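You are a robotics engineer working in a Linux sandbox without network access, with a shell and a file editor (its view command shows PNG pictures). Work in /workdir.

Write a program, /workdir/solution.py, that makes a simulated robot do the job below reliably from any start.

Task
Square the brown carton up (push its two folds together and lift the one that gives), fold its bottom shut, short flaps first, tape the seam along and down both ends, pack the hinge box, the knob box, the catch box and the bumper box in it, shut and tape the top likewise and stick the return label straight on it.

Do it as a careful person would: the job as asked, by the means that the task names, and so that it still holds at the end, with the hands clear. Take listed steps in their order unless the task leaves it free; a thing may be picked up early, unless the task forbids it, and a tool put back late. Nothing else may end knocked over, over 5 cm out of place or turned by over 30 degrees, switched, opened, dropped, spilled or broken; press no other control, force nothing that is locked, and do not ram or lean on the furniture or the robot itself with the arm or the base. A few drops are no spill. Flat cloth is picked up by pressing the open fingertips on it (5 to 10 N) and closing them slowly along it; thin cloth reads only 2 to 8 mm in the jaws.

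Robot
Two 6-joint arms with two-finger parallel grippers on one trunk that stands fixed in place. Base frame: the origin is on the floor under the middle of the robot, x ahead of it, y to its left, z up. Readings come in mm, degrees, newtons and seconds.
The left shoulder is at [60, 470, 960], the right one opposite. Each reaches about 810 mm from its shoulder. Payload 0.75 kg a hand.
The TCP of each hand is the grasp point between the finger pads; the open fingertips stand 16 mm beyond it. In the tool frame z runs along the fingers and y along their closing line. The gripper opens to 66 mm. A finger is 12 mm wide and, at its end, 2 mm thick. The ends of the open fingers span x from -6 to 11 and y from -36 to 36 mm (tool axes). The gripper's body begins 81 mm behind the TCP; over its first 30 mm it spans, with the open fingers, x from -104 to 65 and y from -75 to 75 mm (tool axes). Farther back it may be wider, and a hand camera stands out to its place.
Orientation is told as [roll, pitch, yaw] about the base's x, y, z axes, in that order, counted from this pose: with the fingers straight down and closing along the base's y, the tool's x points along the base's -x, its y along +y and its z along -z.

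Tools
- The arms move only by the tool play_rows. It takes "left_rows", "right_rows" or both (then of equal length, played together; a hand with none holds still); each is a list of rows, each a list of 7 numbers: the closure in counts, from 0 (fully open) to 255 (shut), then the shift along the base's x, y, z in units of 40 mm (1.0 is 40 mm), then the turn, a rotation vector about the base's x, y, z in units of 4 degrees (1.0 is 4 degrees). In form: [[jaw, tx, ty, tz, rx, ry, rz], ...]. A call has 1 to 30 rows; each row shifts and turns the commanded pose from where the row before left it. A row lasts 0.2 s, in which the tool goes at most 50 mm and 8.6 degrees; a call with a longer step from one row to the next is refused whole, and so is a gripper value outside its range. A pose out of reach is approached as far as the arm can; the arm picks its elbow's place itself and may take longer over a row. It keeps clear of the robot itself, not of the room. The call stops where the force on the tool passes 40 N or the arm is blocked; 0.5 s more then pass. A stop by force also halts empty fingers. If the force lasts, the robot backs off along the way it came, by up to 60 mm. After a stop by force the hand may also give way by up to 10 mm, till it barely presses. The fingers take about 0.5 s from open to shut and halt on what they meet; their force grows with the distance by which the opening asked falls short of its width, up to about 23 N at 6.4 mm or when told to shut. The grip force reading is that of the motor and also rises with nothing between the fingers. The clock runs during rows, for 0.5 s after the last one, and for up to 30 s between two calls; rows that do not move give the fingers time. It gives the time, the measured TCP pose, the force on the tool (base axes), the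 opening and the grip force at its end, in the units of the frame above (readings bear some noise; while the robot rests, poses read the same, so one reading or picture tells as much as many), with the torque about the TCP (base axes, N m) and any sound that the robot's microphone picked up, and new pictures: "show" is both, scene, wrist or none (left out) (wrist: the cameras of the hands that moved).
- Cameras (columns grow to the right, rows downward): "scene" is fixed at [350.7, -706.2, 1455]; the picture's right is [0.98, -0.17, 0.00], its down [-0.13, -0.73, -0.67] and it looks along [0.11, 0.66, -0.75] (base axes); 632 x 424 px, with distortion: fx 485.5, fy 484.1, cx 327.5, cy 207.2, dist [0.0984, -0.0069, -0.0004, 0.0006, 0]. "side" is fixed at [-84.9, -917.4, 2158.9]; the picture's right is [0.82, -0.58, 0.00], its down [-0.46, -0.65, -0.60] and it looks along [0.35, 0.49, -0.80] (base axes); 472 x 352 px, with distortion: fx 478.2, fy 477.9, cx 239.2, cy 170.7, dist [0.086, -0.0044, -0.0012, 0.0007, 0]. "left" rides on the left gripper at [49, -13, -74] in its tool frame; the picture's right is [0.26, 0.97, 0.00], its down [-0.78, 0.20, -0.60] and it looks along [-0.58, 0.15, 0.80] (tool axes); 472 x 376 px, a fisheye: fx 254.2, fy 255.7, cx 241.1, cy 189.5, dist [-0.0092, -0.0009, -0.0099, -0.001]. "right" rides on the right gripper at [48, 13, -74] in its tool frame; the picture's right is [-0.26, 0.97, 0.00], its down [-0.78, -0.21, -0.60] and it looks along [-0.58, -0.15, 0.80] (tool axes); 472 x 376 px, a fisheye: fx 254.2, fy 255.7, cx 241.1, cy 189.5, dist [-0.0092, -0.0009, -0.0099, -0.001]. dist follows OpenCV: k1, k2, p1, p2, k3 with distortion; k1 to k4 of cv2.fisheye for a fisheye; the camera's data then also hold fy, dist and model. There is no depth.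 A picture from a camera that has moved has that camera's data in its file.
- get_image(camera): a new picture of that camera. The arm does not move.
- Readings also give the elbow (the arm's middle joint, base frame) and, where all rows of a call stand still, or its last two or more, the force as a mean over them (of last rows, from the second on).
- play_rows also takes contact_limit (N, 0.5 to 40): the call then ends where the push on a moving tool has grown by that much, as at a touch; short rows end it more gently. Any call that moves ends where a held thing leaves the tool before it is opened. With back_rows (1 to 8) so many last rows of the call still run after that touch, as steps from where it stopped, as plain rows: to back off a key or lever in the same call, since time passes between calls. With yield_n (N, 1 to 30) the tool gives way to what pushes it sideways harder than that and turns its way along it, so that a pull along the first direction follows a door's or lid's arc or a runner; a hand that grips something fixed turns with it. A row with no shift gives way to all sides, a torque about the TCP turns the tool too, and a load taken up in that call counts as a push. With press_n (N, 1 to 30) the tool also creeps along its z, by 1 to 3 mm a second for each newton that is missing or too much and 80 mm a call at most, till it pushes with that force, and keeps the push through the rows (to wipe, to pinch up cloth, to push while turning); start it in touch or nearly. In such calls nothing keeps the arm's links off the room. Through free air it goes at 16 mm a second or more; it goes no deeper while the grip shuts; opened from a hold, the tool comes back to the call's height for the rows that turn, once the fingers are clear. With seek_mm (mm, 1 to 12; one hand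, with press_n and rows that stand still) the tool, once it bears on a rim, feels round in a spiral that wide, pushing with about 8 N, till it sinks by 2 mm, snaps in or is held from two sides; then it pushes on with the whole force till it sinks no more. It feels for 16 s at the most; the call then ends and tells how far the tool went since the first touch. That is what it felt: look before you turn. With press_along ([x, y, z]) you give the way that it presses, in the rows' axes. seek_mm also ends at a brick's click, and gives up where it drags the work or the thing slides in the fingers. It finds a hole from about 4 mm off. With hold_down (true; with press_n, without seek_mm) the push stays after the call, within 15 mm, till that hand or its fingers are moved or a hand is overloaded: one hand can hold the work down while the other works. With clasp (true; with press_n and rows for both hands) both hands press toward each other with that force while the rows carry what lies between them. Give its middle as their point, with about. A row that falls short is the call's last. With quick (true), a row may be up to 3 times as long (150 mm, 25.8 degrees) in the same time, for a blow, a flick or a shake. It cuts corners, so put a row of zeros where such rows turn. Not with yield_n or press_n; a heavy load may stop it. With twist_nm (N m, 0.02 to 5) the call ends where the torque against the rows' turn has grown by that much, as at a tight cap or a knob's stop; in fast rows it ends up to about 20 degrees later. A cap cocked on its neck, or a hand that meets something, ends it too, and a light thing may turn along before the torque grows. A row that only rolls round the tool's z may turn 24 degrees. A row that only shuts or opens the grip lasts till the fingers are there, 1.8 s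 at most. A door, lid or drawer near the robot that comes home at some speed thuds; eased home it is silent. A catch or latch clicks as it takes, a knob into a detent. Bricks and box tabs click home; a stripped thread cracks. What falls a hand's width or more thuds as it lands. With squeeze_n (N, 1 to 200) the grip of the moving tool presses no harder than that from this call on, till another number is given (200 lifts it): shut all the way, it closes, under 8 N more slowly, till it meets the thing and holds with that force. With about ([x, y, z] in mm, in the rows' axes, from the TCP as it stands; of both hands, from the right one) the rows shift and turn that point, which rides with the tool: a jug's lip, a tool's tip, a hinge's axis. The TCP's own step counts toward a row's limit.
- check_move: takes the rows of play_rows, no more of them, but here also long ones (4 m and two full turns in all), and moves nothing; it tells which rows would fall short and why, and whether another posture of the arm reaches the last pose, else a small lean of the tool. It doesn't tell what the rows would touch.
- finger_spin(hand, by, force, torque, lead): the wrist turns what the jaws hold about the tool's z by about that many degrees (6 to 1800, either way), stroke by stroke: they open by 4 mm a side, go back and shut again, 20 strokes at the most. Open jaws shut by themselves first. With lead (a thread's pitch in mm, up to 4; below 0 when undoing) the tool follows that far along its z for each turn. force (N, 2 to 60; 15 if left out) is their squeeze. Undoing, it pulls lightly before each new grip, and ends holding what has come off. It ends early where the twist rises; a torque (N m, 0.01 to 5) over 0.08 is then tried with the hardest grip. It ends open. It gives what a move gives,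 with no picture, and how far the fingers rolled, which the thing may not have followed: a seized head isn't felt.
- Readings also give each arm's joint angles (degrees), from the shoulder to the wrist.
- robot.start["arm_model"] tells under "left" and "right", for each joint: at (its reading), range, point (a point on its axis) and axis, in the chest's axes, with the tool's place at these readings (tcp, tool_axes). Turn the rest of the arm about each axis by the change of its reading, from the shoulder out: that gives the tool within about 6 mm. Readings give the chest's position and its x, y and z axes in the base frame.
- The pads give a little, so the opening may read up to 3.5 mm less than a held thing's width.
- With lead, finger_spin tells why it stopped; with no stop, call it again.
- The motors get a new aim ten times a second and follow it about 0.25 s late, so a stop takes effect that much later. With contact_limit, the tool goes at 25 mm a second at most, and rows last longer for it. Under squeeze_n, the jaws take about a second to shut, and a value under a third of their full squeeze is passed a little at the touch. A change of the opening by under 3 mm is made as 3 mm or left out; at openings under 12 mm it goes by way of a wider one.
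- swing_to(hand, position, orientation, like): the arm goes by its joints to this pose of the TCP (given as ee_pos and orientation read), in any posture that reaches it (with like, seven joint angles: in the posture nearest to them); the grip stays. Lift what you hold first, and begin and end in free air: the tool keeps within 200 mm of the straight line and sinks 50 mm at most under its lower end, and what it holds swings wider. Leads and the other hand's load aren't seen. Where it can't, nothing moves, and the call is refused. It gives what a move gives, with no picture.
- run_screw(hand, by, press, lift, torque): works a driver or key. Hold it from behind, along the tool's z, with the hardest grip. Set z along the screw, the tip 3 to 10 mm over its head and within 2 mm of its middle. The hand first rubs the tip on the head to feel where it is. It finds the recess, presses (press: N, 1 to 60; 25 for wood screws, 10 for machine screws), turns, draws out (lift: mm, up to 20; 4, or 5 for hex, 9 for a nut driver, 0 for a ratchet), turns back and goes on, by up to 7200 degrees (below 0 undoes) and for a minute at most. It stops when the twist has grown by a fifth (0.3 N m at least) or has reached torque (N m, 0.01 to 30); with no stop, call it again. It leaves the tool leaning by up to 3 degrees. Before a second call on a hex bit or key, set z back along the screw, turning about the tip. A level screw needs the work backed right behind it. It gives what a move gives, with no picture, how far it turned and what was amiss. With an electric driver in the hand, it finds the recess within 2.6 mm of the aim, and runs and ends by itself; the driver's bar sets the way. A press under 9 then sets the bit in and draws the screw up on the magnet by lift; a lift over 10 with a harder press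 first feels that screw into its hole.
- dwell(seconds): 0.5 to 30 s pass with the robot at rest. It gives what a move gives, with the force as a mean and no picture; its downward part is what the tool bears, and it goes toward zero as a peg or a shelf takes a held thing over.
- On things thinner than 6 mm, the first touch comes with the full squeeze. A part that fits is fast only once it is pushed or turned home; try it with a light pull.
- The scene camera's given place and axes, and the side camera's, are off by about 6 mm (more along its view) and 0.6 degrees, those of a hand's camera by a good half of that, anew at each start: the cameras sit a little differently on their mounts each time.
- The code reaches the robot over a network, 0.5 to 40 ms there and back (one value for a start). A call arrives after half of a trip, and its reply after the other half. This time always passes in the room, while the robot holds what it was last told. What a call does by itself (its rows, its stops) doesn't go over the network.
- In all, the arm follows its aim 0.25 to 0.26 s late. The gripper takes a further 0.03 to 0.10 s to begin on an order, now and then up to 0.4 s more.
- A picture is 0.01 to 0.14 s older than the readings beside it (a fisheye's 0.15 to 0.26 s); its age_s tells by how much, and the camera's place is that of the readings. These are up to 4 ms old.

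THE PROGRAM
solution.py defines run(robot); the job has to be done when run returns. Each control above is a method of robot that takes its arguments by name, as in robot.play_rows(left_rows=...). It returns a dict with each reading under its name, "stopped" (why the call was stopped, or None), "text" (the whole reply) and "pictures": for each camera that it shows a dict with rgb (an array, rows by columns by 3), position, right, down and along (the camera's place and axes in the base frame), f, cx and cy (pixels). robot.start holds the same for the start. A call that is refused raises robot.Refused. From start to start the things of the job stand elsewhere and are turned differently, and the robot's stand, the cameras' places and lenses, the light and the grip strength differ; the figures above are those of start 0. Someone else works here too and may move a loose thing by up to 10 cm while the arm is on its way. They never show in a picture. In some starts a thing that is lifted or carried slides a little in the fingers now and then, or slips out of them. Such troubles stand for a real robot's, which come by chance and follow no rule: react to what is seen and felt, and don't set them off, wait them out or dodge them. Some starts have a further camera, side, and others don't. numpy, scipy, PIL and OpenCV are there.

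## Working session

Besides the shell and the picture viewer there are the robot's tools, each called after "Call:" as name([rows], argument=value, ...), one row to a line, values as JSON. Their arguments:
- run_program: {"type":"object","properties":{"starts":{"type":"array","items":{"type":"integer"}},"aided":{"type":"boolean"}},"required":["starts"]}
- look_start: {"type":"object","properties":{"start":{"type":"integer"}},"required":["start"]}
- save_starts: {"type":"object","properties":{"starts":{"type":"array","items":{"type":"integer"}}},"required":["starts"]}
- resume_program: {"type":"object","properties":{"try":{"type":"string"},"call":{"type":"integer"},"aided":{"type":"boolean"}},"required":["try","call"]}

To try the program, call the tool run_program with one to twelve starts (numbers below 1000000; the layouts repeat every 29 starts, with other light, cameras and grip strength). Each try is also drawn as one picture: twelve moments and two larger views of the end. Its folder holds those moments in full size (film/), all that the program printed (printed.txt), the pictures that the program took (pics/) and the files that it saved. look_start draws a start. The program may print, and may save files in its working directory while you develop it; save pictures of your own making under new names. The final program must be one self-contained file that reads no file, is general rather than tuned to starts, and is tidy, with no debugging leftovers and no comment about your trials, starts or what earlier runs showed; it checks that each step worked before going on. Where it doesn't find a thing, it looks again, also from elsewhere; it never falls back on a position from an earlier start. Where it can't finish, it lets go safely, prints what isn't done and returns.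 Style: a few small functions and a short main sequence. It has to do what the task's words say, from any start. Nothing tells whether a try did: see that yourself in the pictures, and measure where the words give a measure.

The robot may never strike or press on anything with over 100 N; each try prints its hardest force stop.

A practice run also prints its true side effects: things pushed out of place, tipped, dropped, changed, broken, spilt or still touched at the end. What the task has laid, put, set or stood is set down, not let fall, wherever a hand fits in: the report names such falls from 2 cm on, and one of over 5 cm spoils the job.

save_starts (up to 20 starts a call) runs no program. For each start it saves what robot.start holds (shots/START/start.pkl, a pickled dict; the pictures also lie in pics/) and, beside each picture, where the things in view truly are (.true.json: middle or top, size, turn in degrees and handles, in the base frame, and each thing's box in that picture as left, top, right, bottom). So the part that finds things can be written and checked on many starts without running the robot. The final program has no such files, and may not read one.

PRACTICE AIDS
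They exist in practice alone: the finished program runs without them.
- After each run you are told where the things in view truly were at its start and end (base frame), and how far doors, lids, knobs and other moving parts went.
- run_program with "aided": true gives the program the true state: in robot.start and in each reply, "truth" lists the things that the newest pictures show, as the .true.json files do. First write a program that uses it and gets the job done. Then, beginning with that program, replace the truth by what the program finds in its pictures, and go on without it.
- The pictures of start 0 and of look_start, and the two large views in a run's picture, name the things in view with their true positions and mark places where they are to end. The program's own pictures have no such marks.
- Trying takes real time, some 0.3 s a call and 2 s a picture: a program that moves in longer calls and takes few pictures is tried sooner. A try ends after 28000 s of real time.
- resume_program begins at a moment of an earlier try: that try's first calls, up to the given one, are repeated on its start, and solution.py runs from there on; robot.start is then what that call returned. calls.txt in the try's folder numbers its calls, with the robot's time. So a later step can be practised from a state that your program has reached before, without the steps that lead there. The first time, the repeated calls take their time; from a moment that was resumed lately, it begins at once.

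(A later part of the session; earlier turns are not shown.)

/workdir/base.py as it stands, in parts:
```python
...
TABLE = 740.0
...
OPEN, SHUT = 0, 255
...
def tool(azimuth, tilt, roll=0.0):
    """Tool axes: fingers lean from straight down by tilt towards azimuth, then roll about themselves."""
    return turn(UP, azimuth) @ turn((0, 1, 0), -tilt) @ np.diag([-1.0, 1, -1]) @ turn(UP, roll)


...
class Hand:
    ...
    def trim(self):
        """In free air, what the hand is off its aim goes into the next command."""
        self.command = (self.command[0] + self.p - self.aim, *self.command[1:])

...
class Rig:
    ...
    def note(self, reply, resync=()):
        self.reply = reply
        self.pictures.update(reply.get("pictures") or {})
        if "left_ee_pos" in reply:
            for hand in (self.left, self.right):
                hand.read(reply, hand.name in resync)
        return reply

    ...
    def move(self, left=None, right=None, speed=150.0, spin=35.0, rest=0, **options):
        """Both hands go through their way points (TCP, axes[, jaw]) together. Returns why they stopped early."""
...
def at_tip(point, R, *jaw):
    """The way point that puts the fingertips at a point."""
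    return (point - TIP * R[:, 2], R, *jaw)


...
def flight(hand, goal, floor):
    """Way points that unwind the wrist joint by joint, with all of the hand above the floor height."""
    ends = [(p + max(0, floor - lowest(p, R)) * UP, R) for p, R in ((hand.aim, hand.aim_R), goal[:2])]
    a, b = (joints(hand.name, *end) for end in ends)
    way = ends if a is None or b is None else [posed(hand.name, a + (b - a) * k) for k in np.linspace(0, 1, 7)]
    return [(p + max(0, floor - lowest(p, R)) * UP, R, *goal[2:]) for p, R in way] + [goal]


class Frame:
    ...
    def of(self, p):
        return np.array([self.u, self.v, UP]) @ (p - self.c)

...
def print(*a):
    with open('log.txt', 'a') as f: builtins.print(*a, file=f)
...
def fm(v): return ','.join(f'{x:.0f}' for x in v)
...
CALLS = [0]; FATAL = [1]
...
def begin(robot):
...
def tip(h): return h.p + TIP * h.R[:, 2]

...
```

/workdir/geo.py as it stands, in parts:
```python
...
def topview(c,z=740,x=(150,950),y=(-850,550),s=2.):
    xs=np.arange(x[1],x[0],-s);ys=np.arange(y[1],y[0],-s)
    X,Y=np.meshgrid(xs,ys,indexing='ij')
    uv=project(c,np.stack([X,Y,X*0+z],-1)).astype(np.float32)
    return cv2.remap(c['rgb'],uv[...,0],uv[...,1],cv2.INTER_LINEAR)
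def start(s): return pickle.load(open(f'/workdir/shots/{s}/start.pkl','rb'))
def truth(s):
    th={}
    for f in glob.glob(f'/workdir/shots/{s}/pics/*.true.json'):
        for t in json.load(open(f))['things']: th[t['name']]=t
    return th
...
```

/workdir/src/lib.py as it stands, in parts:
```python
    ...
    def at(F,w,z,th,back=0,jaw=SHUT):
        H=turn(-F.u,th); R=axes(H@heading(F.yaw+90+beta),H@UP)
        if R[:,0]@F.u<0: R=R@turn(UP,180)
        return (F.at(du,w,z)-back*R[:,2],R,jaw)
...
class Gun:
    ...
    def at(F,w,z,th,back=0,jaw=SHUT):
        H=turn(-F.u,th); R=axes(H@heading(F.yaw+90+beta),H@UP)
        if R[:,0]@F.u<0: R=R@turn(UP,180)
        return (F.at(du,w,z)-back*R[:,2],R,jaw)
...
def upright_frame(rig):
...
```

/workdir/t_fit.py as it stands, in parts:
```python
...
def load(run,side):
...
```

```bash
cd /workdir && cat src/dev.py && cat src/lib.py
```

```text
np.set_printoptions(precision=0, suppress=True, linewidth=200)
import builtins
def print(*a):
    with open('log.txt', 'a') as f: builtins.print(*a, file=f)
KNOWN = {}
def truth(rig):
    now = {t['name'].replace('brown carton ', ''): t for t in rig.reply.get('truth', [])}
    KNOWN.update(now)
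    return now
def fm(v): return ','.join(f'{x:.0f}' for x in v)
def log(rig, tag='', hands='lr', parts=True):
    r = rig.reply; T = truth(rig)
    s = f"[{tag}] #{CALLS[0]}"
    for h in (rig.left, rig.right):
        if h.name[0] in hands: s += f" {h.name[0]}: tip {fm(h.p + TIP * h.R[:, 2])} e {fm(h.p - h.aim)} F {fm(h.force)} w{h.width:.0f} |"
    if parts:
        for n in sorted(T):
            t = T[n]
            if 'now' in t and (abs(t['now']) > 1.5) and n not in ('back wall',) and not (n == 'right wall' and 'left wall' in T): s += ' ' + ''.join(w[0] for w in n.replace('back','K').split()) + f"={t['now']:.0f}"
        for n in ('brown carton', 'inside') + (tuple(parts) if parts is not True else ()):
            if n in T: t = T[n]; s += f" {n[-6:]}:{fm(t.get('centre', t.get('top')))} y{t['yaw']:.0f}" + (f" t{t['tilt']}" if t.get('tilt') else '')
    print(s)
CALLS = [0]; FATAL = [1]
class Spy:
    def __init__(s, robot): s._r = robot; s.start = robot.start; s.Refused = robot.Refused
    def __getattr__(s, n):
        f = getattr(s._r, n)
        def g(**k):
            r = f(**k); CALLS[0] += 1
            if r.get('stopped'): print(f'  #{CALLS[0]} STOP', str(r['stopped']).split(';')[0][:110])
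            for key in r:
                if not key.startswith(('left_', 'right_', 'chest', 'left joints', 'right joints', 'stop')) and key not in ('taken', 'text', 'time_s', 'truth', 'pictures'): print(f'  #{CALLS[0]}', key, str(r[key])[:200])
            if 'out of reach' in r.get('text','') and n=='play_rows' and FATAL[0]:
                print('  FATAL',[str(r[k])[:200] for k in r if 'hand' in k], r['left_joint angles'], r['right_joint angles']); raise SystemExit
            if r.get('stopped') and FATAL[0] and 'contact_limit' not in k: raise SystemExit
            if 'truth' in r:
                with open('truth.jsonl', 'a') as fh:
                    import json; fh.write(json.dumps({'call': CALLS[0], 'fn': n, 'kw': k, 'stopped': r.get('stopped'), 'truth': r['truth'], **{a: r[a] for a in r if a.endswith(('ee_pos', 'orientation', 'angles', 'force', 'width', 'torque', 'time_s'))}}) + '\n')
            return r
        return g
RESUME = None
def begin(robot):
    import json
    rig = Rig(Spy(robot)); note = rig.note
    def noted(reply, resync=()):
        r = note(reply, resync)
        with open('states.jsonl', 'a') as f:
            f.write(json.dumps({'call': CALLS[0], 'known': KNOWN, 'memo': MEMO, **{h.name: [np.asarray(x).tolist() for x in (h.aim, h.aim_R, h.command[0], h.command[1], h.jaw, h.drift)] for h in (rig.left, rig.right)}}, default=lambda a: a.tolist()) + '\n')
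        return r
    rig.note = noted
    if RESUME:
        CALLS[0] = RESUME['call']; KNOWN.update(RESUME['known']); MEMO.update({k: np.array(v) if isinstance(v, list) else v for k, v in RESUME['memo'].items()})
        for h in (rig.left, rig.right):
            a, b, c, d, h.jaw, e = RESUME[h.name]; h.aim, h.aim_R, h.drift = np.array(a), np.array(b), np.array(e); h.command = (np.array(c), np.array(d), h.jaw)
    return rig
MEMO = {}
def snap(rig, *cams):
    for c in cams or ('scene',): rig.look(c)
def flat_frame(T):
    t = T['back wall']; c = vec(*t['centre'])
    a = vec(*t['axis']); u = unit(np.cross(UP, a))
    if u[1] > 0: u = -u
    c[2] = TABLE
    return c - 75 * u, u, np.cross(UP, u)
def tip(h): return h.p + TIP * h.R[:, 2]

def feel(rig, hand, way, reach, step=4.0):
    slack, push = (hand.aim - hand.p) @ way, hand.force @ way
    for _ in range(int(reach / step)):
        before = hand.p
        rig.go(hand, (hand.aim + step * way, hand.aim_R), speed=40)
        lag = (hand.aim - hand.p) @ way - slack
        if lag > 6 or push - hand.force @ way > 11 or lag > 3 and (hand.p - before) @ way < 0.4 * step:
            return True
    return False
LAYOUTS = {0: [388, 154, 976, 272, -95, 1054], 1: [323, 142, 1008, 321, -146, 1008], 2: [377, 646, 1033, 438, -373, 983], 3: [340, 96, 1036, 355, -219, 1004], 4: [349, 47, 1035, 424, -276, 1034], 5: [351, 23, 1004, 411, -342, 1037], 6: [428, 282, 981, 325, -137, 1004], 7: [284, 48, 1045, 312, -166, 1069], 8: [329, 128, 1047, 330, -125, 1017], 9: [351, 25, 1005, 323, -312, 1018], 10: [284, 49, 1071, 429, -389, 1007], 11: [328, 131, 1026, 359, -212, 1047], 12: [342, 86, 989, 310, -170, 1070], 13: [280, 68, 1071, 400, -285, 974], 14: [358, 216, 1052, 349, -50, 1027], 15: [402, 298, 1072, 339, -98, 1016], 16: [288, 2, 1060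, 354, -352, 987], 17: [311, 168, 1072, 331, -122, 1018], 18: [317, 725, 998, 396, -130, 971], 19: [340, 93, 982, 403, -239, 979], 20: [327, 133, 1024, 379, -173, 1001], 21: [321, 148, 1041, 388, -150, 977], 22: [368, 284, 1007, 284, -53, 1030], 23: [274, 90, 1057, 261, -123, 1077], 24: [313, 163, 1044, 335, -111, 1039], 25: [391, 142, 974, 348, -231, 1052], 26: [282, 65, 1078, 394, -350, 972], 27: [445, 288, 1009, 327, -131, 1021], 28: [284, 45, 1050, 452, -392, 978]}
def layout(rig):
    p = np.r_[rig.left.p, rig.right.p]
    return min(LAYOUTS, key=lambda k: np.linalg.norm(p - LAYOUTS[k]))

def hover(rig, hand):
    z = hand.p[2]
    rig.shift(hand, (z - hand.aim[2] - 2) * UP)
    for _ in range(8):
        if hand.p[2] > z + 0.8: break
        rig.shift(hand, 2.5 * UP)
    return z
def gunpose(rig):
    g=truth(rig).get('blue tape gun'); print('   gun',g and (fm(g['centre']),g['yaw'],g['tilt'],fm(g['handles'][0]),fm(g['foot_top_z'])))
def feasible(side, p, R):
    q = joints(side, p, R)
    return q is not None and q[1] < 69 and 4 < q[2] < 170 and q[4] < 124 and abs(q[3]) < 172 and abs(q[5]) < 172
def low_finger(point, R, half=33.0, *jaw):
    s = -np.sign(R[2, 1])
    return (point - TIP * R[:, 2] - s * half * R[:, 1], R, *jaw)
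def ltip(h): return tip(h) - np.sign(h.R[2, 1]) * h.width / 2 * h.R[:, 1]
def angs(rig):
    T = truth(rig); print('    ', {''.join(w[0] for w in n.replace('back', 'K').split()): t['now'] for n, t in T.items() if 'now' in t})
ROLLER=vec(141.5,-51,1)
def gun_true(rig,hand):
    """roller centre and gun axes from the truth"""
    g=truth(rig).get('blue tape gun')
    if not g: return None
    c,h=vec(*g['centre']),vec(*g['handles'][0]); y=hand.R[:,1]*MEMO.get('gy',1)
    def res(r):
        G=Rotation.from_rotvec(r).as_matrix()
        ez=G[:,2]; ext=np.abs(G[2])@vec(307,125,58)
        return np.r_[G@HANDLE-(h-c), 10*(G[:,1]-y), np.degrees(np.arccos(ez[2]))-g['tilt'], 0.5*(ext-(g['foot_top_z'][1]-g['foot_top_z'][0]))]
    x=unit(c-h); y0=unit(y-(y@x)*x)
    G0=np.column_stack([x,y0,np.cross(x,y0)])@turn(UP,-10.6); r=least_squares(res,Rotation.from_matrix(G0).as_rotvec())
    G=Rotation.from_rotvec(r.x).as_matrix()
    return c+G@ROLLER,G
HANDLE=vec(-93.5,-17.5,0)
def pick(side,point,az,tilt):
    c=[(abs(q[5]),r) for r in (90,-90) for q in [joints(side,low_finger(point,tool(az,tilt,r))[0],tool(az,tilt,r))] if q is not None]
    return tool(az,tilt,min(c)[1])
def rise(rig,h,z):
    rig.shift(h,(z-h.aim[2])*UP,speed=40)
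    for k in range(4):
        if abs(h.p[2]-z)<1: break
        rig.shift(h,np.clip(z-h.p[2],-4,4)*UP,speed=40)
def square(rig, lean):
    L,R=rig.left,rig.right
    c,u,v=flat_frame(truth(rig)); au=bearing(u); lf=c-185*u; W=-62
    P=lambda s,w,z: lf+s*u+w*v+z*UP
    S=lambda p: ((p-lf)@np.array([u,v,UP]).T).round(1).tolist()
    RL=tool(au+90,43,90); RL=turn(RL[:,1],lean)@RL
    if RL[:,2]@u<0: RL=turn(RL[:,1],-2*lean)@RL
    RR=pick('right',P(385,W,0),au+180-20,40)
    print(joints('left',at_tip(P(125,-137,0),RL)[0],RL))
    rig.swing(R,*low_finger(P(386,W,120),RR)); rig.swing(L,*at_tip(P(125,-137,120),RL))
    rig.move(left=at_tip(P(125,-137,22),RL,SHUT),right=low_finger(P(386,W,15),RR)); L.trim(); R.trim()
    rig.move(left=at_tip(P(125,-137,15),RL),right=low_finger(P(386,W,8),RR))
    feel(rig,L,-UP,33,3); feel(rig,R,-UP,30,3); print(S(tip(L)),S(ltip(R)))
    z=R.p[2]; rise(rig,R,z+2); height=6.5
    z0=L.p[2]; rise(rig,L,z0+height)
    for k in range(3):
        rig.shift(L,(-113-(tip(L)-lf)@v)/(3-k)*v+0.7*(z0+height-L.p[2])*UP,speed=40); print('in',S(tip(L)),round(L.p[2]-z0,1))
    rig.shift(L,(-height-2)*UP,speed=30); print('pressed',S(tip(L)),round(L.p[2]-z0,1)); log(rig,'','l')
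    c,u,v=flat_frame(truth(rig)); lf=c-185*u
    for k in range(3):
        rig.shift(R,(360-(ltip(R)-lf)@u)/(3-k)*u+0.7*(z+2-R.p[2])*UP,speed=40)
    arc=lambda a,r=142: low_finger(P(218+r*np.cos(np.radians(a)),W,2+r*np.sin(np.radians(a))),RR)
    rig.move(right=[arc(12),arc(25)],speed=50); log(rig,'25')
    if truth(rig).get('left wall',{}).get('now',20)<8: return False
    rig.move(right=[arc(a) for a in range(30,136,7)],speed=100); log(rig,'135')
    rig.note(rig.robot.dwell(seconds=12)); log(rig,'held')
    rig.move(right=[low_finger(P(200,W,165),RR),low_finger(P(300,W,175),RR)]); log(rig,'off')
    rig.go(L,[(L.aim+15*UP-10*v,L.aim_R),(L.aim-25*v+110*UP,L.aim_R)]); log(rig,'free')
    return True

def body(rig):
    """middle of the walls; u (to the right); w (from bottom to top)"""
    T=truth(rig); K=KNOWN
    if 'left wall' in T and 'right wall' in T:
        a,b=vec(*T['left wall']['centre']),vec(*T['right wall']['centre']); return (a+b)/2,unit(b-a)
    t=T['inside']; u=heading(t['yaw'])
    return vec(*t['top']), u*-np.sign(u[1])

def stand_path(A,B,beta,th0,du,end=76):
    def at(F,w,z,th,back=0,jaw=SHUT):
        H=turn(-F.u,th); R=axes(H@heading(F.yaw+90+beta),H@UP)
        if R[:,0]@F.u<0: R=R@turn(UP,180)
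        return (F.at(du,w,z)-back*R[:,2],R,jaw)
    mix=lambda k: Frame(*(A.c+k*(B.c-A.c))[:2],A.yaw+k*(B.yaw-A.yaw))
    return [at(A,-112,160,th0,55,OPEN),at(A,-112,160,th0,0,OPEN),at(A,-110,180,th0),at(A,-98,210,th0+5),at(A,-75,250,th0+18),at(mix(.15),-45,295,60),
            at(mix(.55),-20,305,68),at(B,-8,305,end),at(B,-8,279,end),at(B,28,262,end),at(B,66,236,end)]
def stand_plan(A,B):
    return max((min(ease('right',stand_path(A,B,b,t,5)),15)-0.2*abs(t-25)-0.1*abs(b-10),b,t) for b in (-20,-10,0,10,20) for t in (20,30,40))
def stand_up(rig,A,B):
    R=rig.right; s,b,t=stand_plan(A,B); way=stand_path(A,B,b,t,5); print('stand',s,b,t)
    rig.move(right=flight(R,way[0],TABLE+175),speed=200,spin=42); R.trim()
    rig.move(right=way[1],speed=80); log(rig,'at flap','r')
    rig.move(right=way[2],speed=40,rest=2); log(rig,'pinched','r')
    rig.move(right=way[3:8],speed=110); log(rig,'hanging','r')
    rig.move(right=way[8:],speed=70); log(rig,'down','r')
    rig.grip(R,128); rig.shift(R,-55*R.aim_R[:,2]); log(rig,'off','r')
def upright(rig):
    T=truth(rig); K=KNOWN
    for a,b,s in (('left wall','right wall',0),('left top flap','right top flap',0)):
        if a in T and b in T:
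            a,b=vec(*T[a]['centre']),vec(*T[b]['centre']); c=(a+b)/2; u=b-a; u[2]=0; return vec(*c[:2],TABLE),unit(u)*-np.sign(u[1])
    t=T['inside']; u=heading(t['yaw'])
    return vec(*t['top'][:2],TABLE), u*-np.sign(u[1])
def on_flap(hinge,inward,a,r,off=5):
    a=np.radians(a); return hinge+r*(UP*np.cos(a)+inward*np.sin(a))+off*(UP*np.sin(a)-inward*np.cos(a))
def high_finger(point,R,*jaw):
    return low_finger(point,R,-33.0,*jaw)
def standing(rig):
    T=truth(rig)
    if 'inside' not in T and 'brown carton' not in T: snap(rig,'left'); T=truth(rig)
    if 'inside' not in T and 'brown carton' not in T: snap(rig,'scene'); T=truth(rig)
    t=T.get('inside') or T['brown carton']; yaw=wrap(t['yaw']+45,180)-45
    if 'inside' in T: return Frame(*t['top'][:2],yaw)
    print('no inside',t); K=KNOWN['inside']; c=vec(*t['centre']); v=heading(yaw+90); c=c+v*75*np.sign((vec(*K['top'])-c)@v)
    return Frame(*c[:2],yaw)
def jaw_for(width): return int(round(255*(1-width/66)))
def short_flaps(rig,F,z,hold=10,tilt=20):
    L,R=rig.left,rig.right; sg={L:-1,R:1}
    Rs={h:pick(h.name,F.at(sg[h]*110,0,z),F.yaw+90+90*sg[h],tilt) for h in (L,R)}
    W=lambda h,d,up,w=66: low_finger(F.at(sg[h]*(109-d),0,z+up),Rs[h],-w/2,jaw_for(w))
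    both=lambda ws: dict(left=[W(L,*w) for w in ws],right=[W(R,*w) for w in ws])
    rig.move(left=flight(L,W(L,-35,55),TABLE+z+100),right=flight(R,W(R,-35,55),TABLE+z+100),speed=200,spin=42); L.trim(); R.trim()
    rig.move(**both([(-3,55),(16,52),(37,41),(48,20),(49,3),(45,-15),(40,-35,62)]),speed=70); log(rig,'over')
    rig.move(**both([(35,-45,50),(28,-48,37),(21,-48,24)]),speed=40,squeeze_n=6,rest=3); log(rig,'pinched')
    rig.note(rig.robot.dwell(seconds=hold)); log(rig,'held')
    rig.move(**both([(38,-35),(42,-15),(42,5),(22,38),(-35,60)]),speed=100,squeeze_n=200); log(rig,'off')
def long_flaps(rig,F,z,hold=7):
    L,R=rig.left,rig.right; sg={L:1,R:-1}
    Rs={L:tool(F.yaw-45,45),R:tool(F.yaw+90,42)}
    W=lambda h,d,up: at_tip(F.at(0,sg[h]*(76-d),z+up),Rs[h],SHUT)
    both=lambda l,r: dict(left=[W(L,*w) for w in l],right=[W(R,*w) for w in r])
    def tell(tag):
        G=standing(rig) if z>150 else upright_frame(rig); T=truth(rig); a=lambda n:T.get(n+' bottom flap' if z>150 else n+' top flap',{}).get('now')
        print(tag,'L',fm(G.of(tip(L))),fm(F.of(L.p)-F.of(L.aim)),'R',fm(G.of(tip(R))),fm(F.of(R.p)-F.of(R.aim)),'F',fm(F.of(F.c+L.force)),fm(F.of(F.c+R.force)),'carton',fm(F.of(G.c)),round(G.yaw-F.yaw),a('back'),a('front'),a('left'),a('right'),T.get('brown carton',{}).get('tilt'))
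    rig.move(left=flight(L,W(L,-30,95),TABLE+z+95),right=flight(R,W(R,-30,95),TABLE+z+95),speed=200,spin=42)
    rig.move(**both([(-25,-3)],[(-20,62)]),speed=100); L.trim(); R.trim()
    rig.move(**both([(-4,-3),(22,-3),(14,-3)],[(-4,62),(16,61),(42,54)]),speed=50); tell('near')
    rig.move(**both([(-22,-3),(-22,62),(-10,62),(-4,62)],[(10,62),(-20,50),(-20,-3),(-4,-3)]),speed=100); tell('swap')
    for d in (45,55,65,75):
        rig.move(**both([(d,58)],[(-4,-3)]),speed=50); tell(d)
        if F.of(tip(L))[1]<76-28: break
    rig.move(**both([(40,56),(40,56),(40,56),(52,48),(52,25),(48,-4)],[(-20,-3),(-20,62),(15,62),(44,48),(48,25),(48,-4)]),speed=80); tell('shut')
    rig.note(rig.robot.dwell(seconds=hold)); tell('held')
    rig.move(**both([(45,35),(15,85)],[(45,35),(15,85)]),speed=100); tell('off')
def hold_flaps(rig,F,z,at=-15,tilt=45):
    L=rig.left; W=lambda az,h: at_tip(F.at(at,0,z+h),tool(F.yaw-az,tilt),OPEN)
    print([joints('left',*W(*w)[:2]) for w in ((35,70),(60,0))])
    rig.move(left=W(35,70),rest=2); L.trim()
    rig.move(left=[W(35,30),W(58,0),W(58,-8)],speed=60); log(rig,'holding')
def take_gun(rig,at=-95):
    R=rig.right; g=MEMO['gun']; a=g[3]; ex,ey=heading(a),heading(a+90)
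    h=vec(*g[:3])+at*ex-17*ey; RR=tool(a,8)
    rig.move(right=flight(R,(h+70*UP,RR,OPEN),TABLE+200),speed=200,spin=42); R.trim()
    rig.move(right=(h+2*UP,RR),speed=80); rig.grip(R,SHUT); log(rig,'gun','r')
    rig.move(right=[(h+120*UP+30*ex,RR),(h+300*UP,RR)],speed=120)
    RR=tool(45,45)
    rig.move(right=(vec(400,-420,1150),RR),spin=30)
    rig.move(right=(R.aim,RR),squeeze_n=6,rest=12); rig.move(right=(R.aim,RR),squeeze_n=200,rest=5)
def gun_axes(t,phi):
    p=np.radians(phi); x=-UP*np.cos(p)-t*np.sin(p); y=-t*np.cos(p)+UP*np.sin(p)
    return np.column_stack([x,y,np.cross(x,y)])
class Gun:
    def __init__(s,rig,hand): s.rig,s.hand=rig,hand; s.see()
    def see(s):
        g=gun_true(s.rig,s.hand)
        if g: s.r,s.G=s.hand.R.T@(g[0]-s.hand.p),s.hand.R.T@g[1]
        return g
    def way(s,p,G):
        R=G@s.G.T; return (p-R@s.r,R)
    def tell(s,tag,F):
        c,u=F.c,F.u
        g=gun_true(s.rig,s.hand); B=np.array([u,np.cross(UP,u),UP]); h=s.hand
        if g: x=B@g[1][:,0]; z=B@g[1][:,2]; print('   roller',fm(B@(g[0]-c)),'fwd %.0f side %.0f yaw %.0f'%(np.degrees(np.arctan2(-x[0],-x[2])),np.degrees(np.arcsin(z[2])),np.degrees(np.arctan2(-z[0],z[1]))),'| read',fm(B@(h.p+h.R@s.r-c)),'aim',fm(B@(h.aim+h.aim_R@s.r-c)),'F',fm(B@h.force))
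        log(s.rig,tag,'')
        for n,t in truth(s.rig).items():
            if 'tape' in n and 'gun' not in n: print('   ',t)

def tape(rig,F,Z):
    L,R=rig.left,rig.right; MEMO['gy']=-np.sign(R.R[:,1]@F.u); snap(rig,'left'); gun=Gun(rig,R); gun.tell('hang',F)
    P=lambda s,z,phi,w=0: gun.way(F.at(s,w,Z+z),gun_axes(F.u,phi))
    rig.move(right=[P(-60,30,0,-190),P(-165,20,0,-150),P(-165,-20,0)],speed=150,show='scene'); R.trim(); gun.see() or (snap(rig,'left'),gun.see()); gun.tell('hover',F)
    rig.move(right=[P(-140,-58,0),P(-106,-58,0)],speed=60,show='scene'); gun.tell('wall',F)
    rig.move(right=[P(-106,-5,0)],speed=50,show='scene'); gun.tell('up',F)
    rig.move(right=[P(-106,10,2),P(-92,5,4),P(-70,2,6)],speed=40,show='scene'); gun.tell('top',F)
    A=lambda az,w,z,jaw: at_tip(F.at(-15,w,Z+z),tool(F.yaw-az,45),jaw)
    rig.move(left=[A(58,0,15,OPEN),A(58,55,20,SHUT),A(58,55,-10,SHUT)],speed=70); log(rig,'aside','l')
    rig.move(right=[P(10,2,14),P(95,2,28)],speed=60,show='scene'); gun.tell('along',F)
    rig.move(right=[P(108,1,38),P(112,-6,45),P(102,-20,48)],speed=40,spin=20,show='scene'); gun.tell('corner',F)
    rig.move(right=[P(100,-60,48)],speed=40,show='scene'); gun.tell('down',F)
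    rig.move(right=[P(104,-64,30)],speed=40,spin=20,show='scene'); gun.tell('cut',F)
    rig.move(right=[P(160,-50,25),P(170,20,10,-60),P(170,30,0,-200)],speed=120,show='scene'); gun.tell('off',F)
    rig.move(left=at_tip(F.at(-150,60,Z+90),tool(F.yaw-25,40),OPEN),show='both')
def rolling(gun,F,Z):
    def P(s,z,phi,along=0,down=0,w=0):
        G=gun_axes(F.u,phi); at=F.at(s,w,Z+z); p,R=gun.way(at,G)
        T=(np.cross(at-p,along*F.u-down*UP)+np.cross(G@vec(125,22,0),3.5*UP))@F.v/1000
        return (p+4.5*along*F.u-2.0*down*UP,turn(F.v,9*T)@R)
    return P
def put_gun(rig,at=-95):
    R=rig.right; g=MEMO['gun']; a=g[3]; ex,ey=heading(a),heading(a+90)
    h=vec(*g[:3])+at*ex-17*ey; toe=h+245*ex
    arc=lambda th,tilt,dz=0: (toe-245*(np.cos(np.radians(th))*ex-np.sin(np.radians(th))*UP)+(dz-29*np.sin(np.radians(th))**2)*UP,tool(a,tilt))
    rig.move(right=[arc(75,45,70),arc(68,68,40)],speed=100,spin=25); R.trim(); gunpose(rig)
    rig.move(right=[arc(62,66),arc(50,55),arc(35,42),arc(20,28),arc(8,16),arc(0,10,1)],speed=90,spin=25,show='scene'); gunpose(rig)
    rig.grip(R,OPEN); rig.shift(R,90*UP); snap(rig,'right'); gunpose(rig)
def lay_down(rig,F,to):
    L,R=rig.left,rig.right; RL,RR=tool(F.yaw-10,36),tool(F.yaw+150,50)
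    def both(*ws): return dict(left=[at_tip(F.at(-111-a,w,z),RL,SHUT) for a,b,w,z in ws],right=[at_tip(F.at(111+b,w,z),RR,SHUT) for a,b,w,z in ws])
    a=both((35,35,-45,200))
    rig.move(left=flight(L,a['left'][0],TABLE+200),right=flight(R,a['right'][0],TABLE+200),speed=200,spin=42)
    rig.move(**both((22,22,-45,130))); L.trim(); R.trim()
    rig.move(**both((-3,0,-45,130),(-3,-28,-45,130)),speed=50); log(rig,'clasped')
    rig.move(**both((-3,-28,-30,165),(-3,-28,0,190),(-3,-28,to,195)),speed=60,show='scene'); log(rig,'lifted')
    rig.move(**both((-3,-28,to,120)),speed=60,show='scene'); log(rig,'laid')
    rig.move(**both((5,5,to,120),(30,30,to,130),(40,40,to,220)),speed=80); log(rig,'free')
def stand_path(A,B,beta,th0,du,end=76,far=238):
    def at(F,w,z,th,back=0,jaw=SHUT):
        H=turn(-F.u,th); R=axes(H@heading(F.yaw+90+beta),H@UP)
        if R[:,0]@F.u<0: R=R@turn(UP,180)
        return (F.at(du,w,z)-back*R[:,2],R,jaw)
    mix=lambda k: Frame(*(A.c+k*(B.c-A.c))[:2],A.yaw+k*(B.yaw-A.yaw)); d=np.hypot(far,150)
    return [at(A,-112,160,th0,55,OPEN),at(A,-112,160,th0,0,OPEN),at(A,-110,180,th0),at(A,-98,210,th0+5),at(A,-75,min(250,d+10),th0+18),at(mix(.15),-45,d+14,60),
            at(mix(.55),-20,d+24,68),at(B,-8,d+24,end),at(B,-8,d-2,end),at(B,28,(d+far)/2+2,end),at(B,66,far-2,end)]
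def stand_plan(A,B,far):
    return max((min(ease('right',stand_path(A,B,b,t,5,far=far)),15)-0.2*abs(t-25)-0.1*abs(b-10),b,t) for b in (-20,-10,0,10,20) for t in (20,30,40))
def stand_up(rig,A,B,far=238):
    R=rig.right; s,b,t=stand_plan(A,B,far); way=stand_path(A,B,b,t,5,far=far); print('stand',s,b,t)
    rig.move(right=flight(R,way[0],TABLE+175),speed=200,spin=42); R.trim()
    rig.move(right=way[1],speed=80); log(rig,'at flap','r')
    rig.move(right=way[2],speed=40,rest=2); log(rig,'pinched','r')
    rig.move(right=way[3:8],speed=110,show='scene'); log(rig,'hanging','r')
    rig.move(right=way[8:],speed=70); log(rig,'down','r')
    rig.grip(R,128); rig.shift(R,-55*R.aim_R[:,2],show='scene'); log(rig,'off','r')
def upright_frame(rig):
    for cam in (None,'scene','right','left'):
        if cam: snap(rig,cam)
        T=truth(rig)
        for a,b in (('left wall','right wall'),('left top flap','right top flap')):
            if a in T and b in T and max(abs(T[a]['now']),abs(T[b]['now']))<(2 if 'flap' in a else 200):
                a,b=vec(*T[a]['centre']),vec(*T[b]['centre']); return Frame(*((a+b)/2)[:2],wrap(bearing(b-a)+45,180)-45)
        if 'brown carton' in T and 'back wall' in T:
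            a,b=vec(*T['brown carton']['centre']),vec(*T['back wall']['centre']); return Frame(*((a+b)/2)[:2],wrap(T['brown carton']['yaw']+45,180)-45)
```

```bash
cd /workdir && ls && cat geo.py && cat exp/h7.py && cat mk.sh last.sh && python3 -c "
import json
t=json.load(open('shots/3/pics/000_scene.true.json'))
print(json.dumps(t)[:3500])"
```

```text
P
P1
P2
P3
P4
__pycache__
base.py
exp
geo.py
last.sh
mk.sh
mont.py
pics
runs
shots
solution.py
src
start0
t_a.py
t_cl.py
t_cl2.py
t_fit.py
t_gun.py
t_id.py
t_id2.py
t_js.py
t_k.py
t_kin.py
t_kp.py
t_lag.py
t_lay.py
t_pack.py
t_shape.py
t_st.py
t_tape.py
t_tape2.py
t_truth.py
t_view.py
v
import numpy as np, cv2, pickle, json, glob
from scipy.spatial.transform import Rotation as Rot
def project(c,P):
    P=np.asarray(P,float); d=P-np.asarray(c['position'])
    X=d@np.asarray(c['right']);Y=d@np.asarray(c['down']);Z=d@np.asarray(c['along'])
    k=c['dist']
    if c['model']=='fisheye':
        r=np.hypot(X,Y)+1e-9; t=np.arctan2(r,Z); t2=t*t
        s=t*(1+t2*(k[0]+t2*(k[1]+t2*(k[2]+t2*k[3]))))/r
        x,y=X*s,Y*s; bad=t>1.25
    else:
        x,y=X/Z,Y/Z; r2=x*x+y*y; g=1+r2*(k[0]+r2*(k[1]+r2*k[4])); bad=(Z<=0)|(r2>1.5)
        x,y=x*g+2*k[2]*x*y+k[3]*(r2+2*x*x),y*g+k[2]*(r2+2*y*y)+2*k[3]*x*y
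    uv=np.stack([c['f']*x+c['cx'],c['fy']*y+c['cy']],-1); uv[bad]=-1e4
    return uv
def topview(c,z=740,x=(150,950),y=(-850,550),s=2.):
    xs=np.arange(x[1],x[0],-s);ys=np.arange(y[1],y[0],-s)
    X,Y=np.meshgrid(xs,ys,indexing='ij')
    uv=project(c,np.stack([X,Y,X*0+z],-1)).astype(np.float32)
    return cv2.remap(c['rgb'],uv[...,0],uv[...,1],cv2.INTER_LINEAR)
def start(s): return pickle.load(open(f'/workdir/shots/{s}/start.pkl','rb'))
def truth(s):
    th={}
    for f in glob.glob(f'/workdir/shots/{s}/pics/*.true.json'):
        for t in json.load(open(f))['things']: th[t['name']]=t
    return th
def loadpic(f):
    c=json.load(open(f[:-4]+'.json')); c['rgb']=cv2.imread(f)[:,:,::-1].copy(); return c
def run(robot):
    rig=begin(robot); L,R=rig.left,rig.right
    F=Frame(*Frame(380,-86,-47).at(3.5,0,0)[:2],-47); to=45
    RL,RR=tool(F.yaw-10,34),tool(F.yaw+150,50)
    def both(*ws): return dict(left=[at_tip(F.at(-111-a,w,z),RL,SHUT) for a,b,w,z in ws],right=[at_tip(F.at(111+b,w,z),RR,SHUT) for a,b,w,z in ws])
    rig.move(**both((-3,-28,to,195)),spin=20)
    rig.move(**both((-3,-28,to,120)),speed=60); log(rig,'laid')
    rig.move(**both((5,5,to,120),(30,30,to,130),(40,40,to,220)),speed=80,show='both'); log(rig,'free')
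    c,u=body(rig); print(c,bearing(u))
    rig.move(left=flight(L,(vec(300,170,1080),tool(-45,30)),TABLE+200),speed=200,spin=42)
    stand_up(rig,Frame(*c[:2],bearing(u)),Frame(410,-100,-45),165)
    rig.move(right=(vec(400,-330,1050),tool(45,30)),show='both'); log(rig,'end')
#!/bin/bash
# mk.sh exp/X.py [try call]
cd /workdir; cat src/core.py src/dev.py src/lib.py "$1" > solution.py
if [ -n "$2" ]; then python3 - "$2" "$3" >> solution.py <<'P'
import sys,json,glob
f=glob.glob(f'runs/{sys.argv[1]}*/**/states.jsonl',recursive=True)[0]
S=[s for s in map(json.loads,open(f)) if s['call']==int(sys.argv[2])]
print('RESUME =',repr(S[-1]))
P
fi
python3 -m py_compile solution.py
#!/bin/bash
# last.sh [n]: show the n last runs
cd /workdir; i=0; for D in $(ls -d runs/* | tail -${1:-1}); do i=$((i+1)); echo "== $D $(date +%T)"; F=$(find $D -name log.txt); [ -n "$F" ] && cat $F; tail -c 1500 $D/printed.txt; ls $D/pics | grep png | grep -v ^000 | sed 's/.png//' | tr '\n' ' '; echo; ln -sfn /workdir/$D/pics /workdir/P;  ln -sfn /workdir/$D/pics /workdir/P$i; done
{"time_s": 0.0, "things": [{"name": "brown carton", "centre": [450.0, -135.0, 742.0], "size": [220.0, 101.0, 4.0], "yaw": -90.0, "tilt": 0, "foot_top_z": [740.0, 743.0]}, {"name": "hinge box", "centre": [304.0, 26.0, 755.0], "size": [92.0, 50.0, 30.0], "yaw": 94.0, "tilt": 0, "foot_top_z": [740.0, 770.0], "box": [310, 263, 353, 310]}, {"name": "brown carton inside", "top": [405.0, -135.0, 818.0], "size": [208.0, 138.0], "yaw": -90.0}, {"name": "knob box", "centre": [441.0, 60.0, 760.0], "size": [78.0, 52.0, 40.0], "yaw": -18.0, "tilt": 0, "foot_top_z": [740.0, 780.0]}, {"name": "catch box", "centre": [573.0, 20.0, 754.0], "size": [70.0, 44.0, 28.0], "yaw": 36.0, "tilt": 0, "foot_top_z": [740.0, 768.0], "box": [229, 215, 252, 236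]}, {"name": "bumper box", "centre": [307.0, 229.0, 752.0], "size": [60.0, 40.0, 24.0], "yaw": 110.0, "tilt": 0, "foot_top_z": [740.0, 764.0], "box": [272, 335, 280, 359]}, {"name": "return label", "centre": [570.0, 155.0, 815.0], "size": [76.0, 114.0, 0.0], "yaw": -90.0, "tilt": 0, "foot_top_z": [814.0, 816.0], "box": [167, 220, 226, 266]}, {"name": "brown carton back bottom flap", "centre": [361.0, -285.0, 751.0], "handles": [[332.0, -320.0, 751.0]], "moves": "turns", "axis": [0.0, -1.0, 0.0], "pivot": [399.0, -285.0, 751.0], "now": 0.0, "shut_open": [90.0, 0.0], "box": [355, 170, 430, 230]}, {"name": "brown carton front bottom flap", "centre": [361.0, -135.0, 742.0], "handles": [[331.0, -99.0, 742.0]], "moves": "turns", "axis": [0.0, 1.0, 0.0], "pivot": [399.0, -135.0, 742.0], "now": 0.0, "shut_open": [90.0, 0.0], "box": [314, 216, 395, 268]}, {"name": "brown carton back wall", "centre": [450.0, -285.0, 751.0], "moves": "turns", "axis": [-1.0, 0.0, 0.0], "pivot": [450.0, -395.0, 749.0], "now": 178.0, "shut_open": [90.0, 0.0], "box": [322, 153, 406, 215]}, {"name": "brown carton left bottom flap", "centre": [365.0, -100.0, 748.0], "handles": [[335.0, -124.0, 749.0]], "moves": "turns", "axis": [0.0, -1.0, 0.03], "pivot": [403.0, -100.0, 748.0], "now": 0.0, "shut_open": [90.0, 0.0], "box": [314, 215, 377, 267]}, {"name": "brown carton left wall", "centre": [450.0, -100.0, 748.0], "moves": "turns", "axis": [-1.0, 0.0, 0.0], "pivot": [450.0, -175.0, 749.0], "now": 2.0, "shut_open": [90.0, 0.0], "box": [287, 197, 353, 253]}, {"name": "brown carton back top flap", "centre": [539.0, -285.0, 751.0], "handles": [[569.0, -285.0, 751.0]], "moves": "turns", "axis": [0.0, 1.0, 0.0], "pivot": [501.0, -285.0, 751.0], "now": 0.0, "shut_open": [90.0, 0.0], "box": [301, 142, 374, 196]},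 {"name": "brown carton front top flap", "centre": [539.0, -135.0, 742.0], "handles": [[569.0, -135.0, 742.0]], "moves": "turns", "axis": [0.0, -1.0, 0.0], "pivot": [501.0, -135.0, 742.0], "now": 0.0, "shut_open": [90.0, 0.0]}, {"name": "brown carton left top flap", "centre": [535.0, -100.0, 748.0], "handles": [[565.0, -100.0, 748.0]], "moves": "turns", "axis": [0.0, 1.0, -0.03], "pivot": [497.0, -100.0, 748.0], "now": 0.0, "shut_open": [90.0, 0.0], "box": [284, 184, 322, 229]}, {"name": "label feeder", "centre": [596.0, 155.0, 777.0], "size": [120.0, 118.0, 75.0], "yaw": -90.0, "tilt": 0, "foot_top_z": [740.0, 815.0], "box": [151, 210, 228, 285]}]}
```

```bash
cd /workdir && cat > t_lay2.py <<'E'
from geo import *
tiles=[]
for s in range(29):
    st=start(s); c=st['pictures'].get('side') or st['pictures']['scene']
    x=(150,950);y=(-800,600);k=4.
    im=topview(c,740,x,y,k)[:,:,::-1].copy()
    pt=lambda p:(int((y[1]-p[1])/k),int((x[1]-p[0])/k))
    for n,t in truth(s).items():
        if 'size' in t and 'centre' in t and n!='brown carton':
            a=np.radians(t['yaw']);u=np.array([np.cos(a),np.sin(a)]);v=np.array([-u[1],u[0]]);cc=np.array(t['centre'][:2])
            P=np.array([pt(cc+i*u*t['size'][0]/2+j*v*t['size'][1]/2) for i,j in((1,1),(1,-1),(-1,-1),(-1,1))])
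            cv2.polylines(im,[P],True,(255,255,255) if 'box' in n else (0,0,255),1)
    a=np.radians(-45);u=np.array([np.cos(a),np.sin(a)]);v=np.array([-u[1],u[0]])
    P=np.array([pt(np.array([390,-87])+i*u*110+j*v*75) for i,j in((1,1),(1,-1),(-1,-1),(-1,1))]); cv2.polylines(im,[P],True,(0,255,0),1)
    cv2.putText(im,str(s),(3,14),0,.5,(0,255,255),1); tiles.append(im)
tiles.append(tiles[0]*0)
cv2.imwrite('v/lay.png',np.vstack([np.hstack(tiles[i*5:i*5+5]) for i in range(6)]))
E
python3 t_lay2.py
```

```text
(no output)
```

View /workdir/v/lay.png

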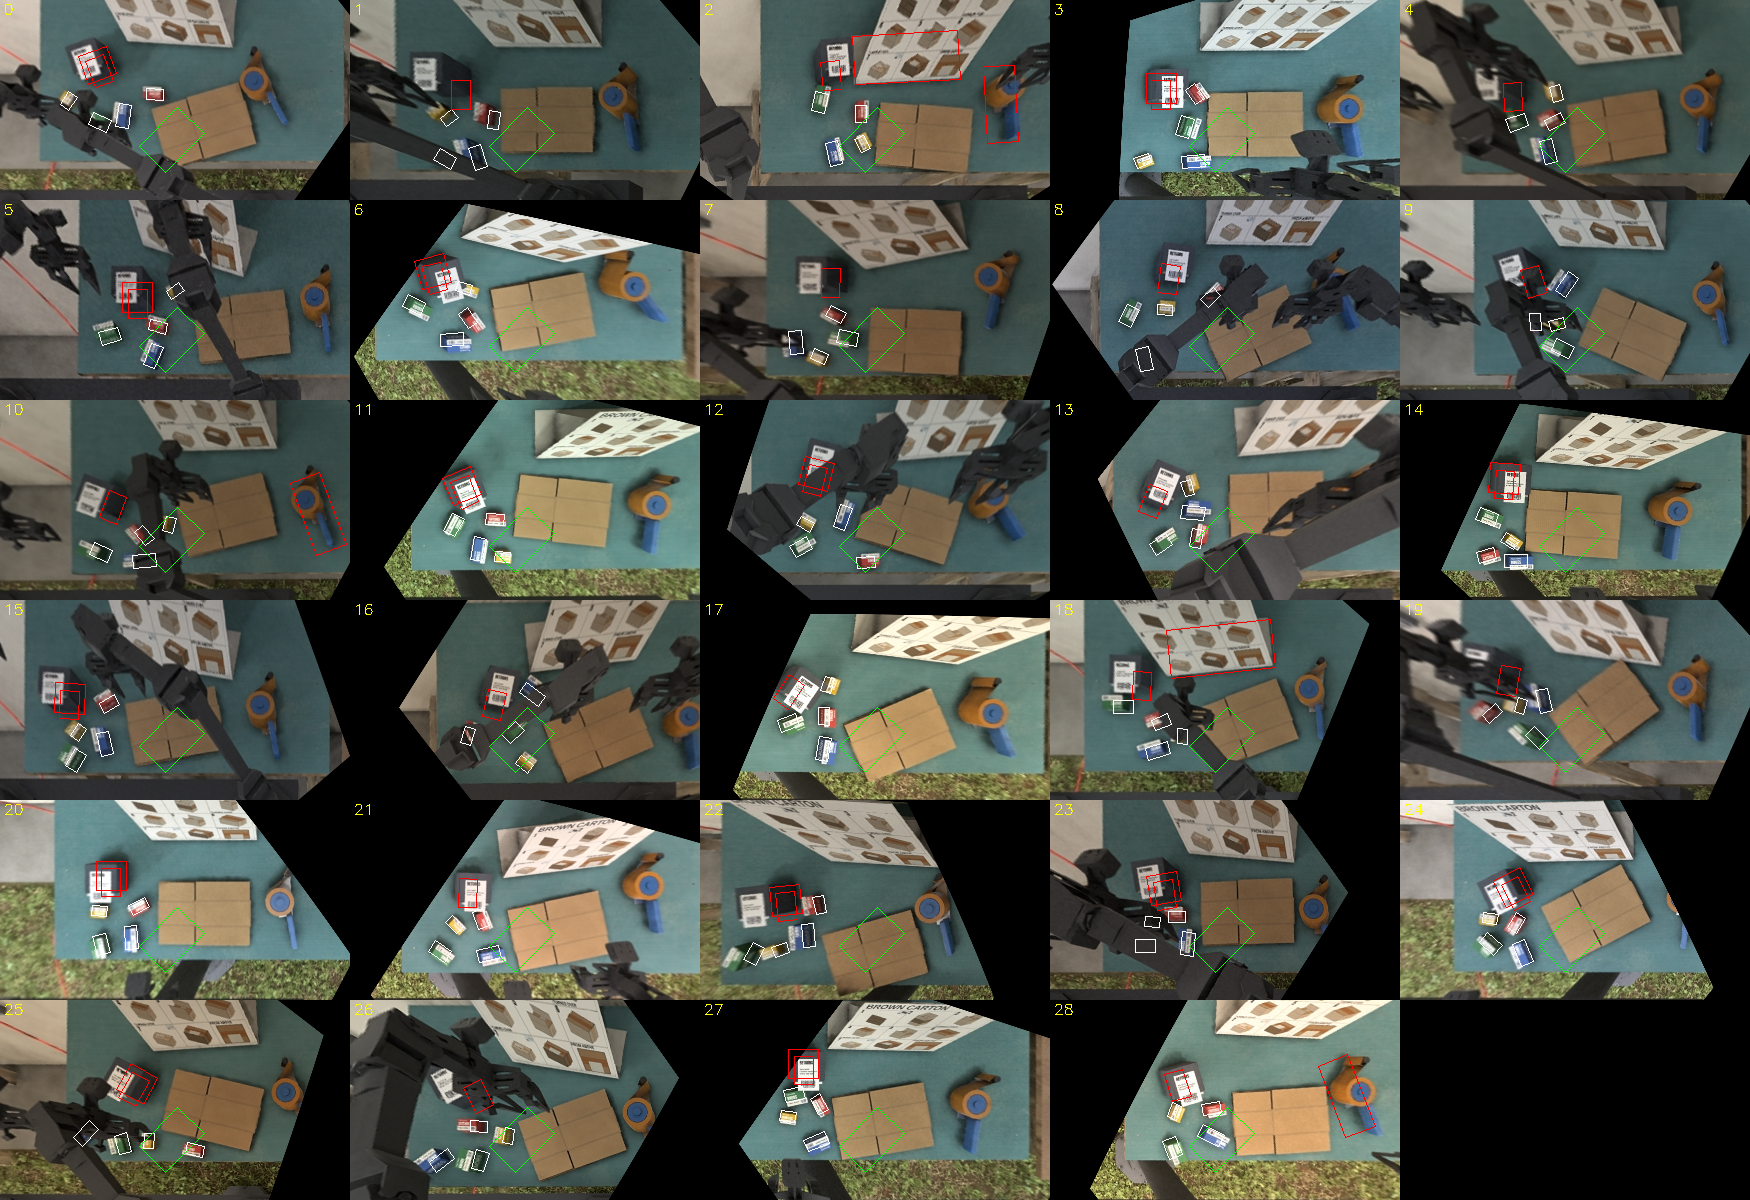

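```bash
cd /workdir && cat t_pack.py; cat exp/h10.py; grep -n "" runs/058*/calls.txt | tail -5
```

```text
from base import *
import builtins; print=builtins.print
def boxpts(x,y,z,st=5):
    g=[np.linspace(a,b,max(2,int(abs(b-a)/st)+1)) for a,b in (x,y,z)]
    X=np.stack(np.meshgrid(*g,indexing='ij'),-1); m=np.zeros(X.shape[:3],int)
    for i in range(3):
        sl=[slice(None)]*3
        for e in (0,-1): sl[i]=e; m[tuple(sl)]+=1
    return X[m>=1]
H=np.vstack([boxpts((-22,22),(-75,75),(-100,-75)),boxpts((45,65),(0,26),(-92,-72)),boxpts((-104,-55),(-21,21),(-125,-80)),boxpts((-25,25),(-32,32),(-200,-100),8),boxpts((-37,20),(-55,55),(-75,-55),8)])
def window(R,z):
    Q=H@R.T; Q=Q[Q[:,2]+z<179+3]
    Q=np.vstack([Q,[[0,0,0]]])
    return (-106-Q[:,0].min(),106-Q[:,0].max()),(-71-Q[:,1].min(),71-Q[:,1].max())
if __name__=='__main__':
  for z in (55,65,75,85,95):
    print('TCP z',z)
    for az in (90,75,60,45,30,15,0):
        out=[]
        for t in (0,10,20,30,40):
            s,w=window(tool(az,t),z); out.append('%4.0f..%-4.0f|%4.0f..%-4.0f'%(*s,*w) if w[1]-w[0]>-6 and s[1]>s[0] else ' '*21)
        print('  az',az,' '.join(out))
def run(robot):
    rig=begin(robot); L,R=rig.left,rig.right
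    F=upright_frame(rig); z=99; tilt=20; sg={L:-1,R:1}
    def a(tag): T=truth(rig); print(tag,[T.get(n+' top flap',{}).get('now') for n in ('left','right','back','front')],fm(F.of(F.c+R.force)))
    for deep in ([(38,-38,58)],[(35,-45,50)],[(35,-45,50),(31,-47,43)]):
        F=upright_frame(rig)
        Rs={h:pick(h.name,F.at(sg[h]*110,0,z),F.yaw+90+90*sg[h],tilt) for h in (L,R)}
        W=lambda h,d,up,w=66: low_finger(F.at(sg[h]*(109-d),0,z+up),Rs[h],-w/2,jaw_for(w))
        both=lambda ws: dict(left=[W(L,*w) for w in ws],right=[W(R,*w) for w in ws])
        rig.move(left=flight(L,W(L,-10,60),TABLE+z+100),right=flight(R,W(R,-10,60),TABLE+z+100),speed=200,spin=42); L.trim(); R.trim()
        rig.move(**both([(16,52),(37,41),(48,20),(49,3),(45,-15),(40,-35,62)]+deep),speed=70,show='wrist'); a('held')
        rig.note(rig.robot.dwell(seconds=15))
        rig.move(**both([(38,-35),(42,-15),(42,5),(22,38),(-10,60)]),speed=100,show='wrist'); a('off')
        Rs={L:tool(F.yaw-45,45),R:tool(F.yaw+90,42)}; s2={L:1,R:-1}
        V=lambda h,d,up: at_tip(F.at(0,s2[h]*(76-d),103+up),Rs[h],SHUT)
        b2=lambda l,r: dict(left=[V(L,*w) for w in l],right=[V(R,*w) for w in r])
        rig.move(left=flight(L,V(L,-30,95),TABLE+198),right=flight(R,V(R,-30,95),TABLE+198),speed=200,spin=42)
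        rig.move(**b2([(-25,-3)],[(-20,62)]),speed=100); L.trim(); R.trim()
        rig.move(**b2([(-4,-3),(22,-3)],[(-4,62),(16,61)]),speed=50,rest=4,show='both'); a('push')
        ok=truth(rig).get('back top flap',{}).get('now',0)>9
        rig.move(**b2([(-25,-3),(-30,95)],[(-20,62),(-30,95)]),speed=100,show='wrist'); a('free')
        if ok: break
119:119 245.3 s play_rows
120:120 247.8 s play_rows
121:121 249.1 s play_rows
122:122 250.1 s play_rows
123:123 253.4 s play_rows
```

```bash
cd /workdir && cat >> src/lib.py <<'E'
def flaps(rig,tag,F=None):
    T=truth(rig); t=T.get('inside'); print(tag,'#',CALLS[0],{n:T.get(n+' top flap',{}).get('now') for n in ('left','right','back','front')},t and (fm(t['top']),t['yaw']),T.get('brown carton',{}).get('tilt'),*([h.name[0]+' '+fm(F.of(tip(h)))+' F '+fm(F.of(F.c+h.force)) for h in (rig.left,rig.right)] if F else []))
def spread(rig,F,z=103,hold=8):
    L,R=rig.left,rig.right; sg={L:1,R:-1}
    Rs={L:tool(F.yaw-45,40),R:tool(F.yaw+90,22)}
    W=lambda h,w,up: at_tip(F.at(0,sg[h]*w,z+up),Rs[h],SHUT)
    both=lambda *ws: dict(left=[W(L,*w) for w in ws],right=[W(R,*w) for w in ws])
    rig.move(left=flight(L,W(L,50,100),TABLE+z+100),right=flight(R,W(R,50,100),TABLE+z+100),speed=200,spin=42); L.trim(); R.trim()
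    rig.move(**both((52,62),(75,52)),speed=60,show='wrist'); flaps(rig,'touch',F)
    rig.move(**both((100,40),(122,20)),speed=50,show='both'); flaps(rig,'out',F)
    rig.note(rig.robot.dwell(seconds=hold))
    rig.move(**both((105,60),(85,110)),speed=100,show='both'); flaps(rig,'off',F)
E
cat > exp/p1.py <<'E'
def run(robot):
    rig=begin(robot); L,R=rig.left,rig.right
    F=upright_frame(rig); print(F.c,F.yaw)
    spread(rig,F)
E
./mk.sh exp/p1.py 058_start6 123
```

```text
(no output)
```

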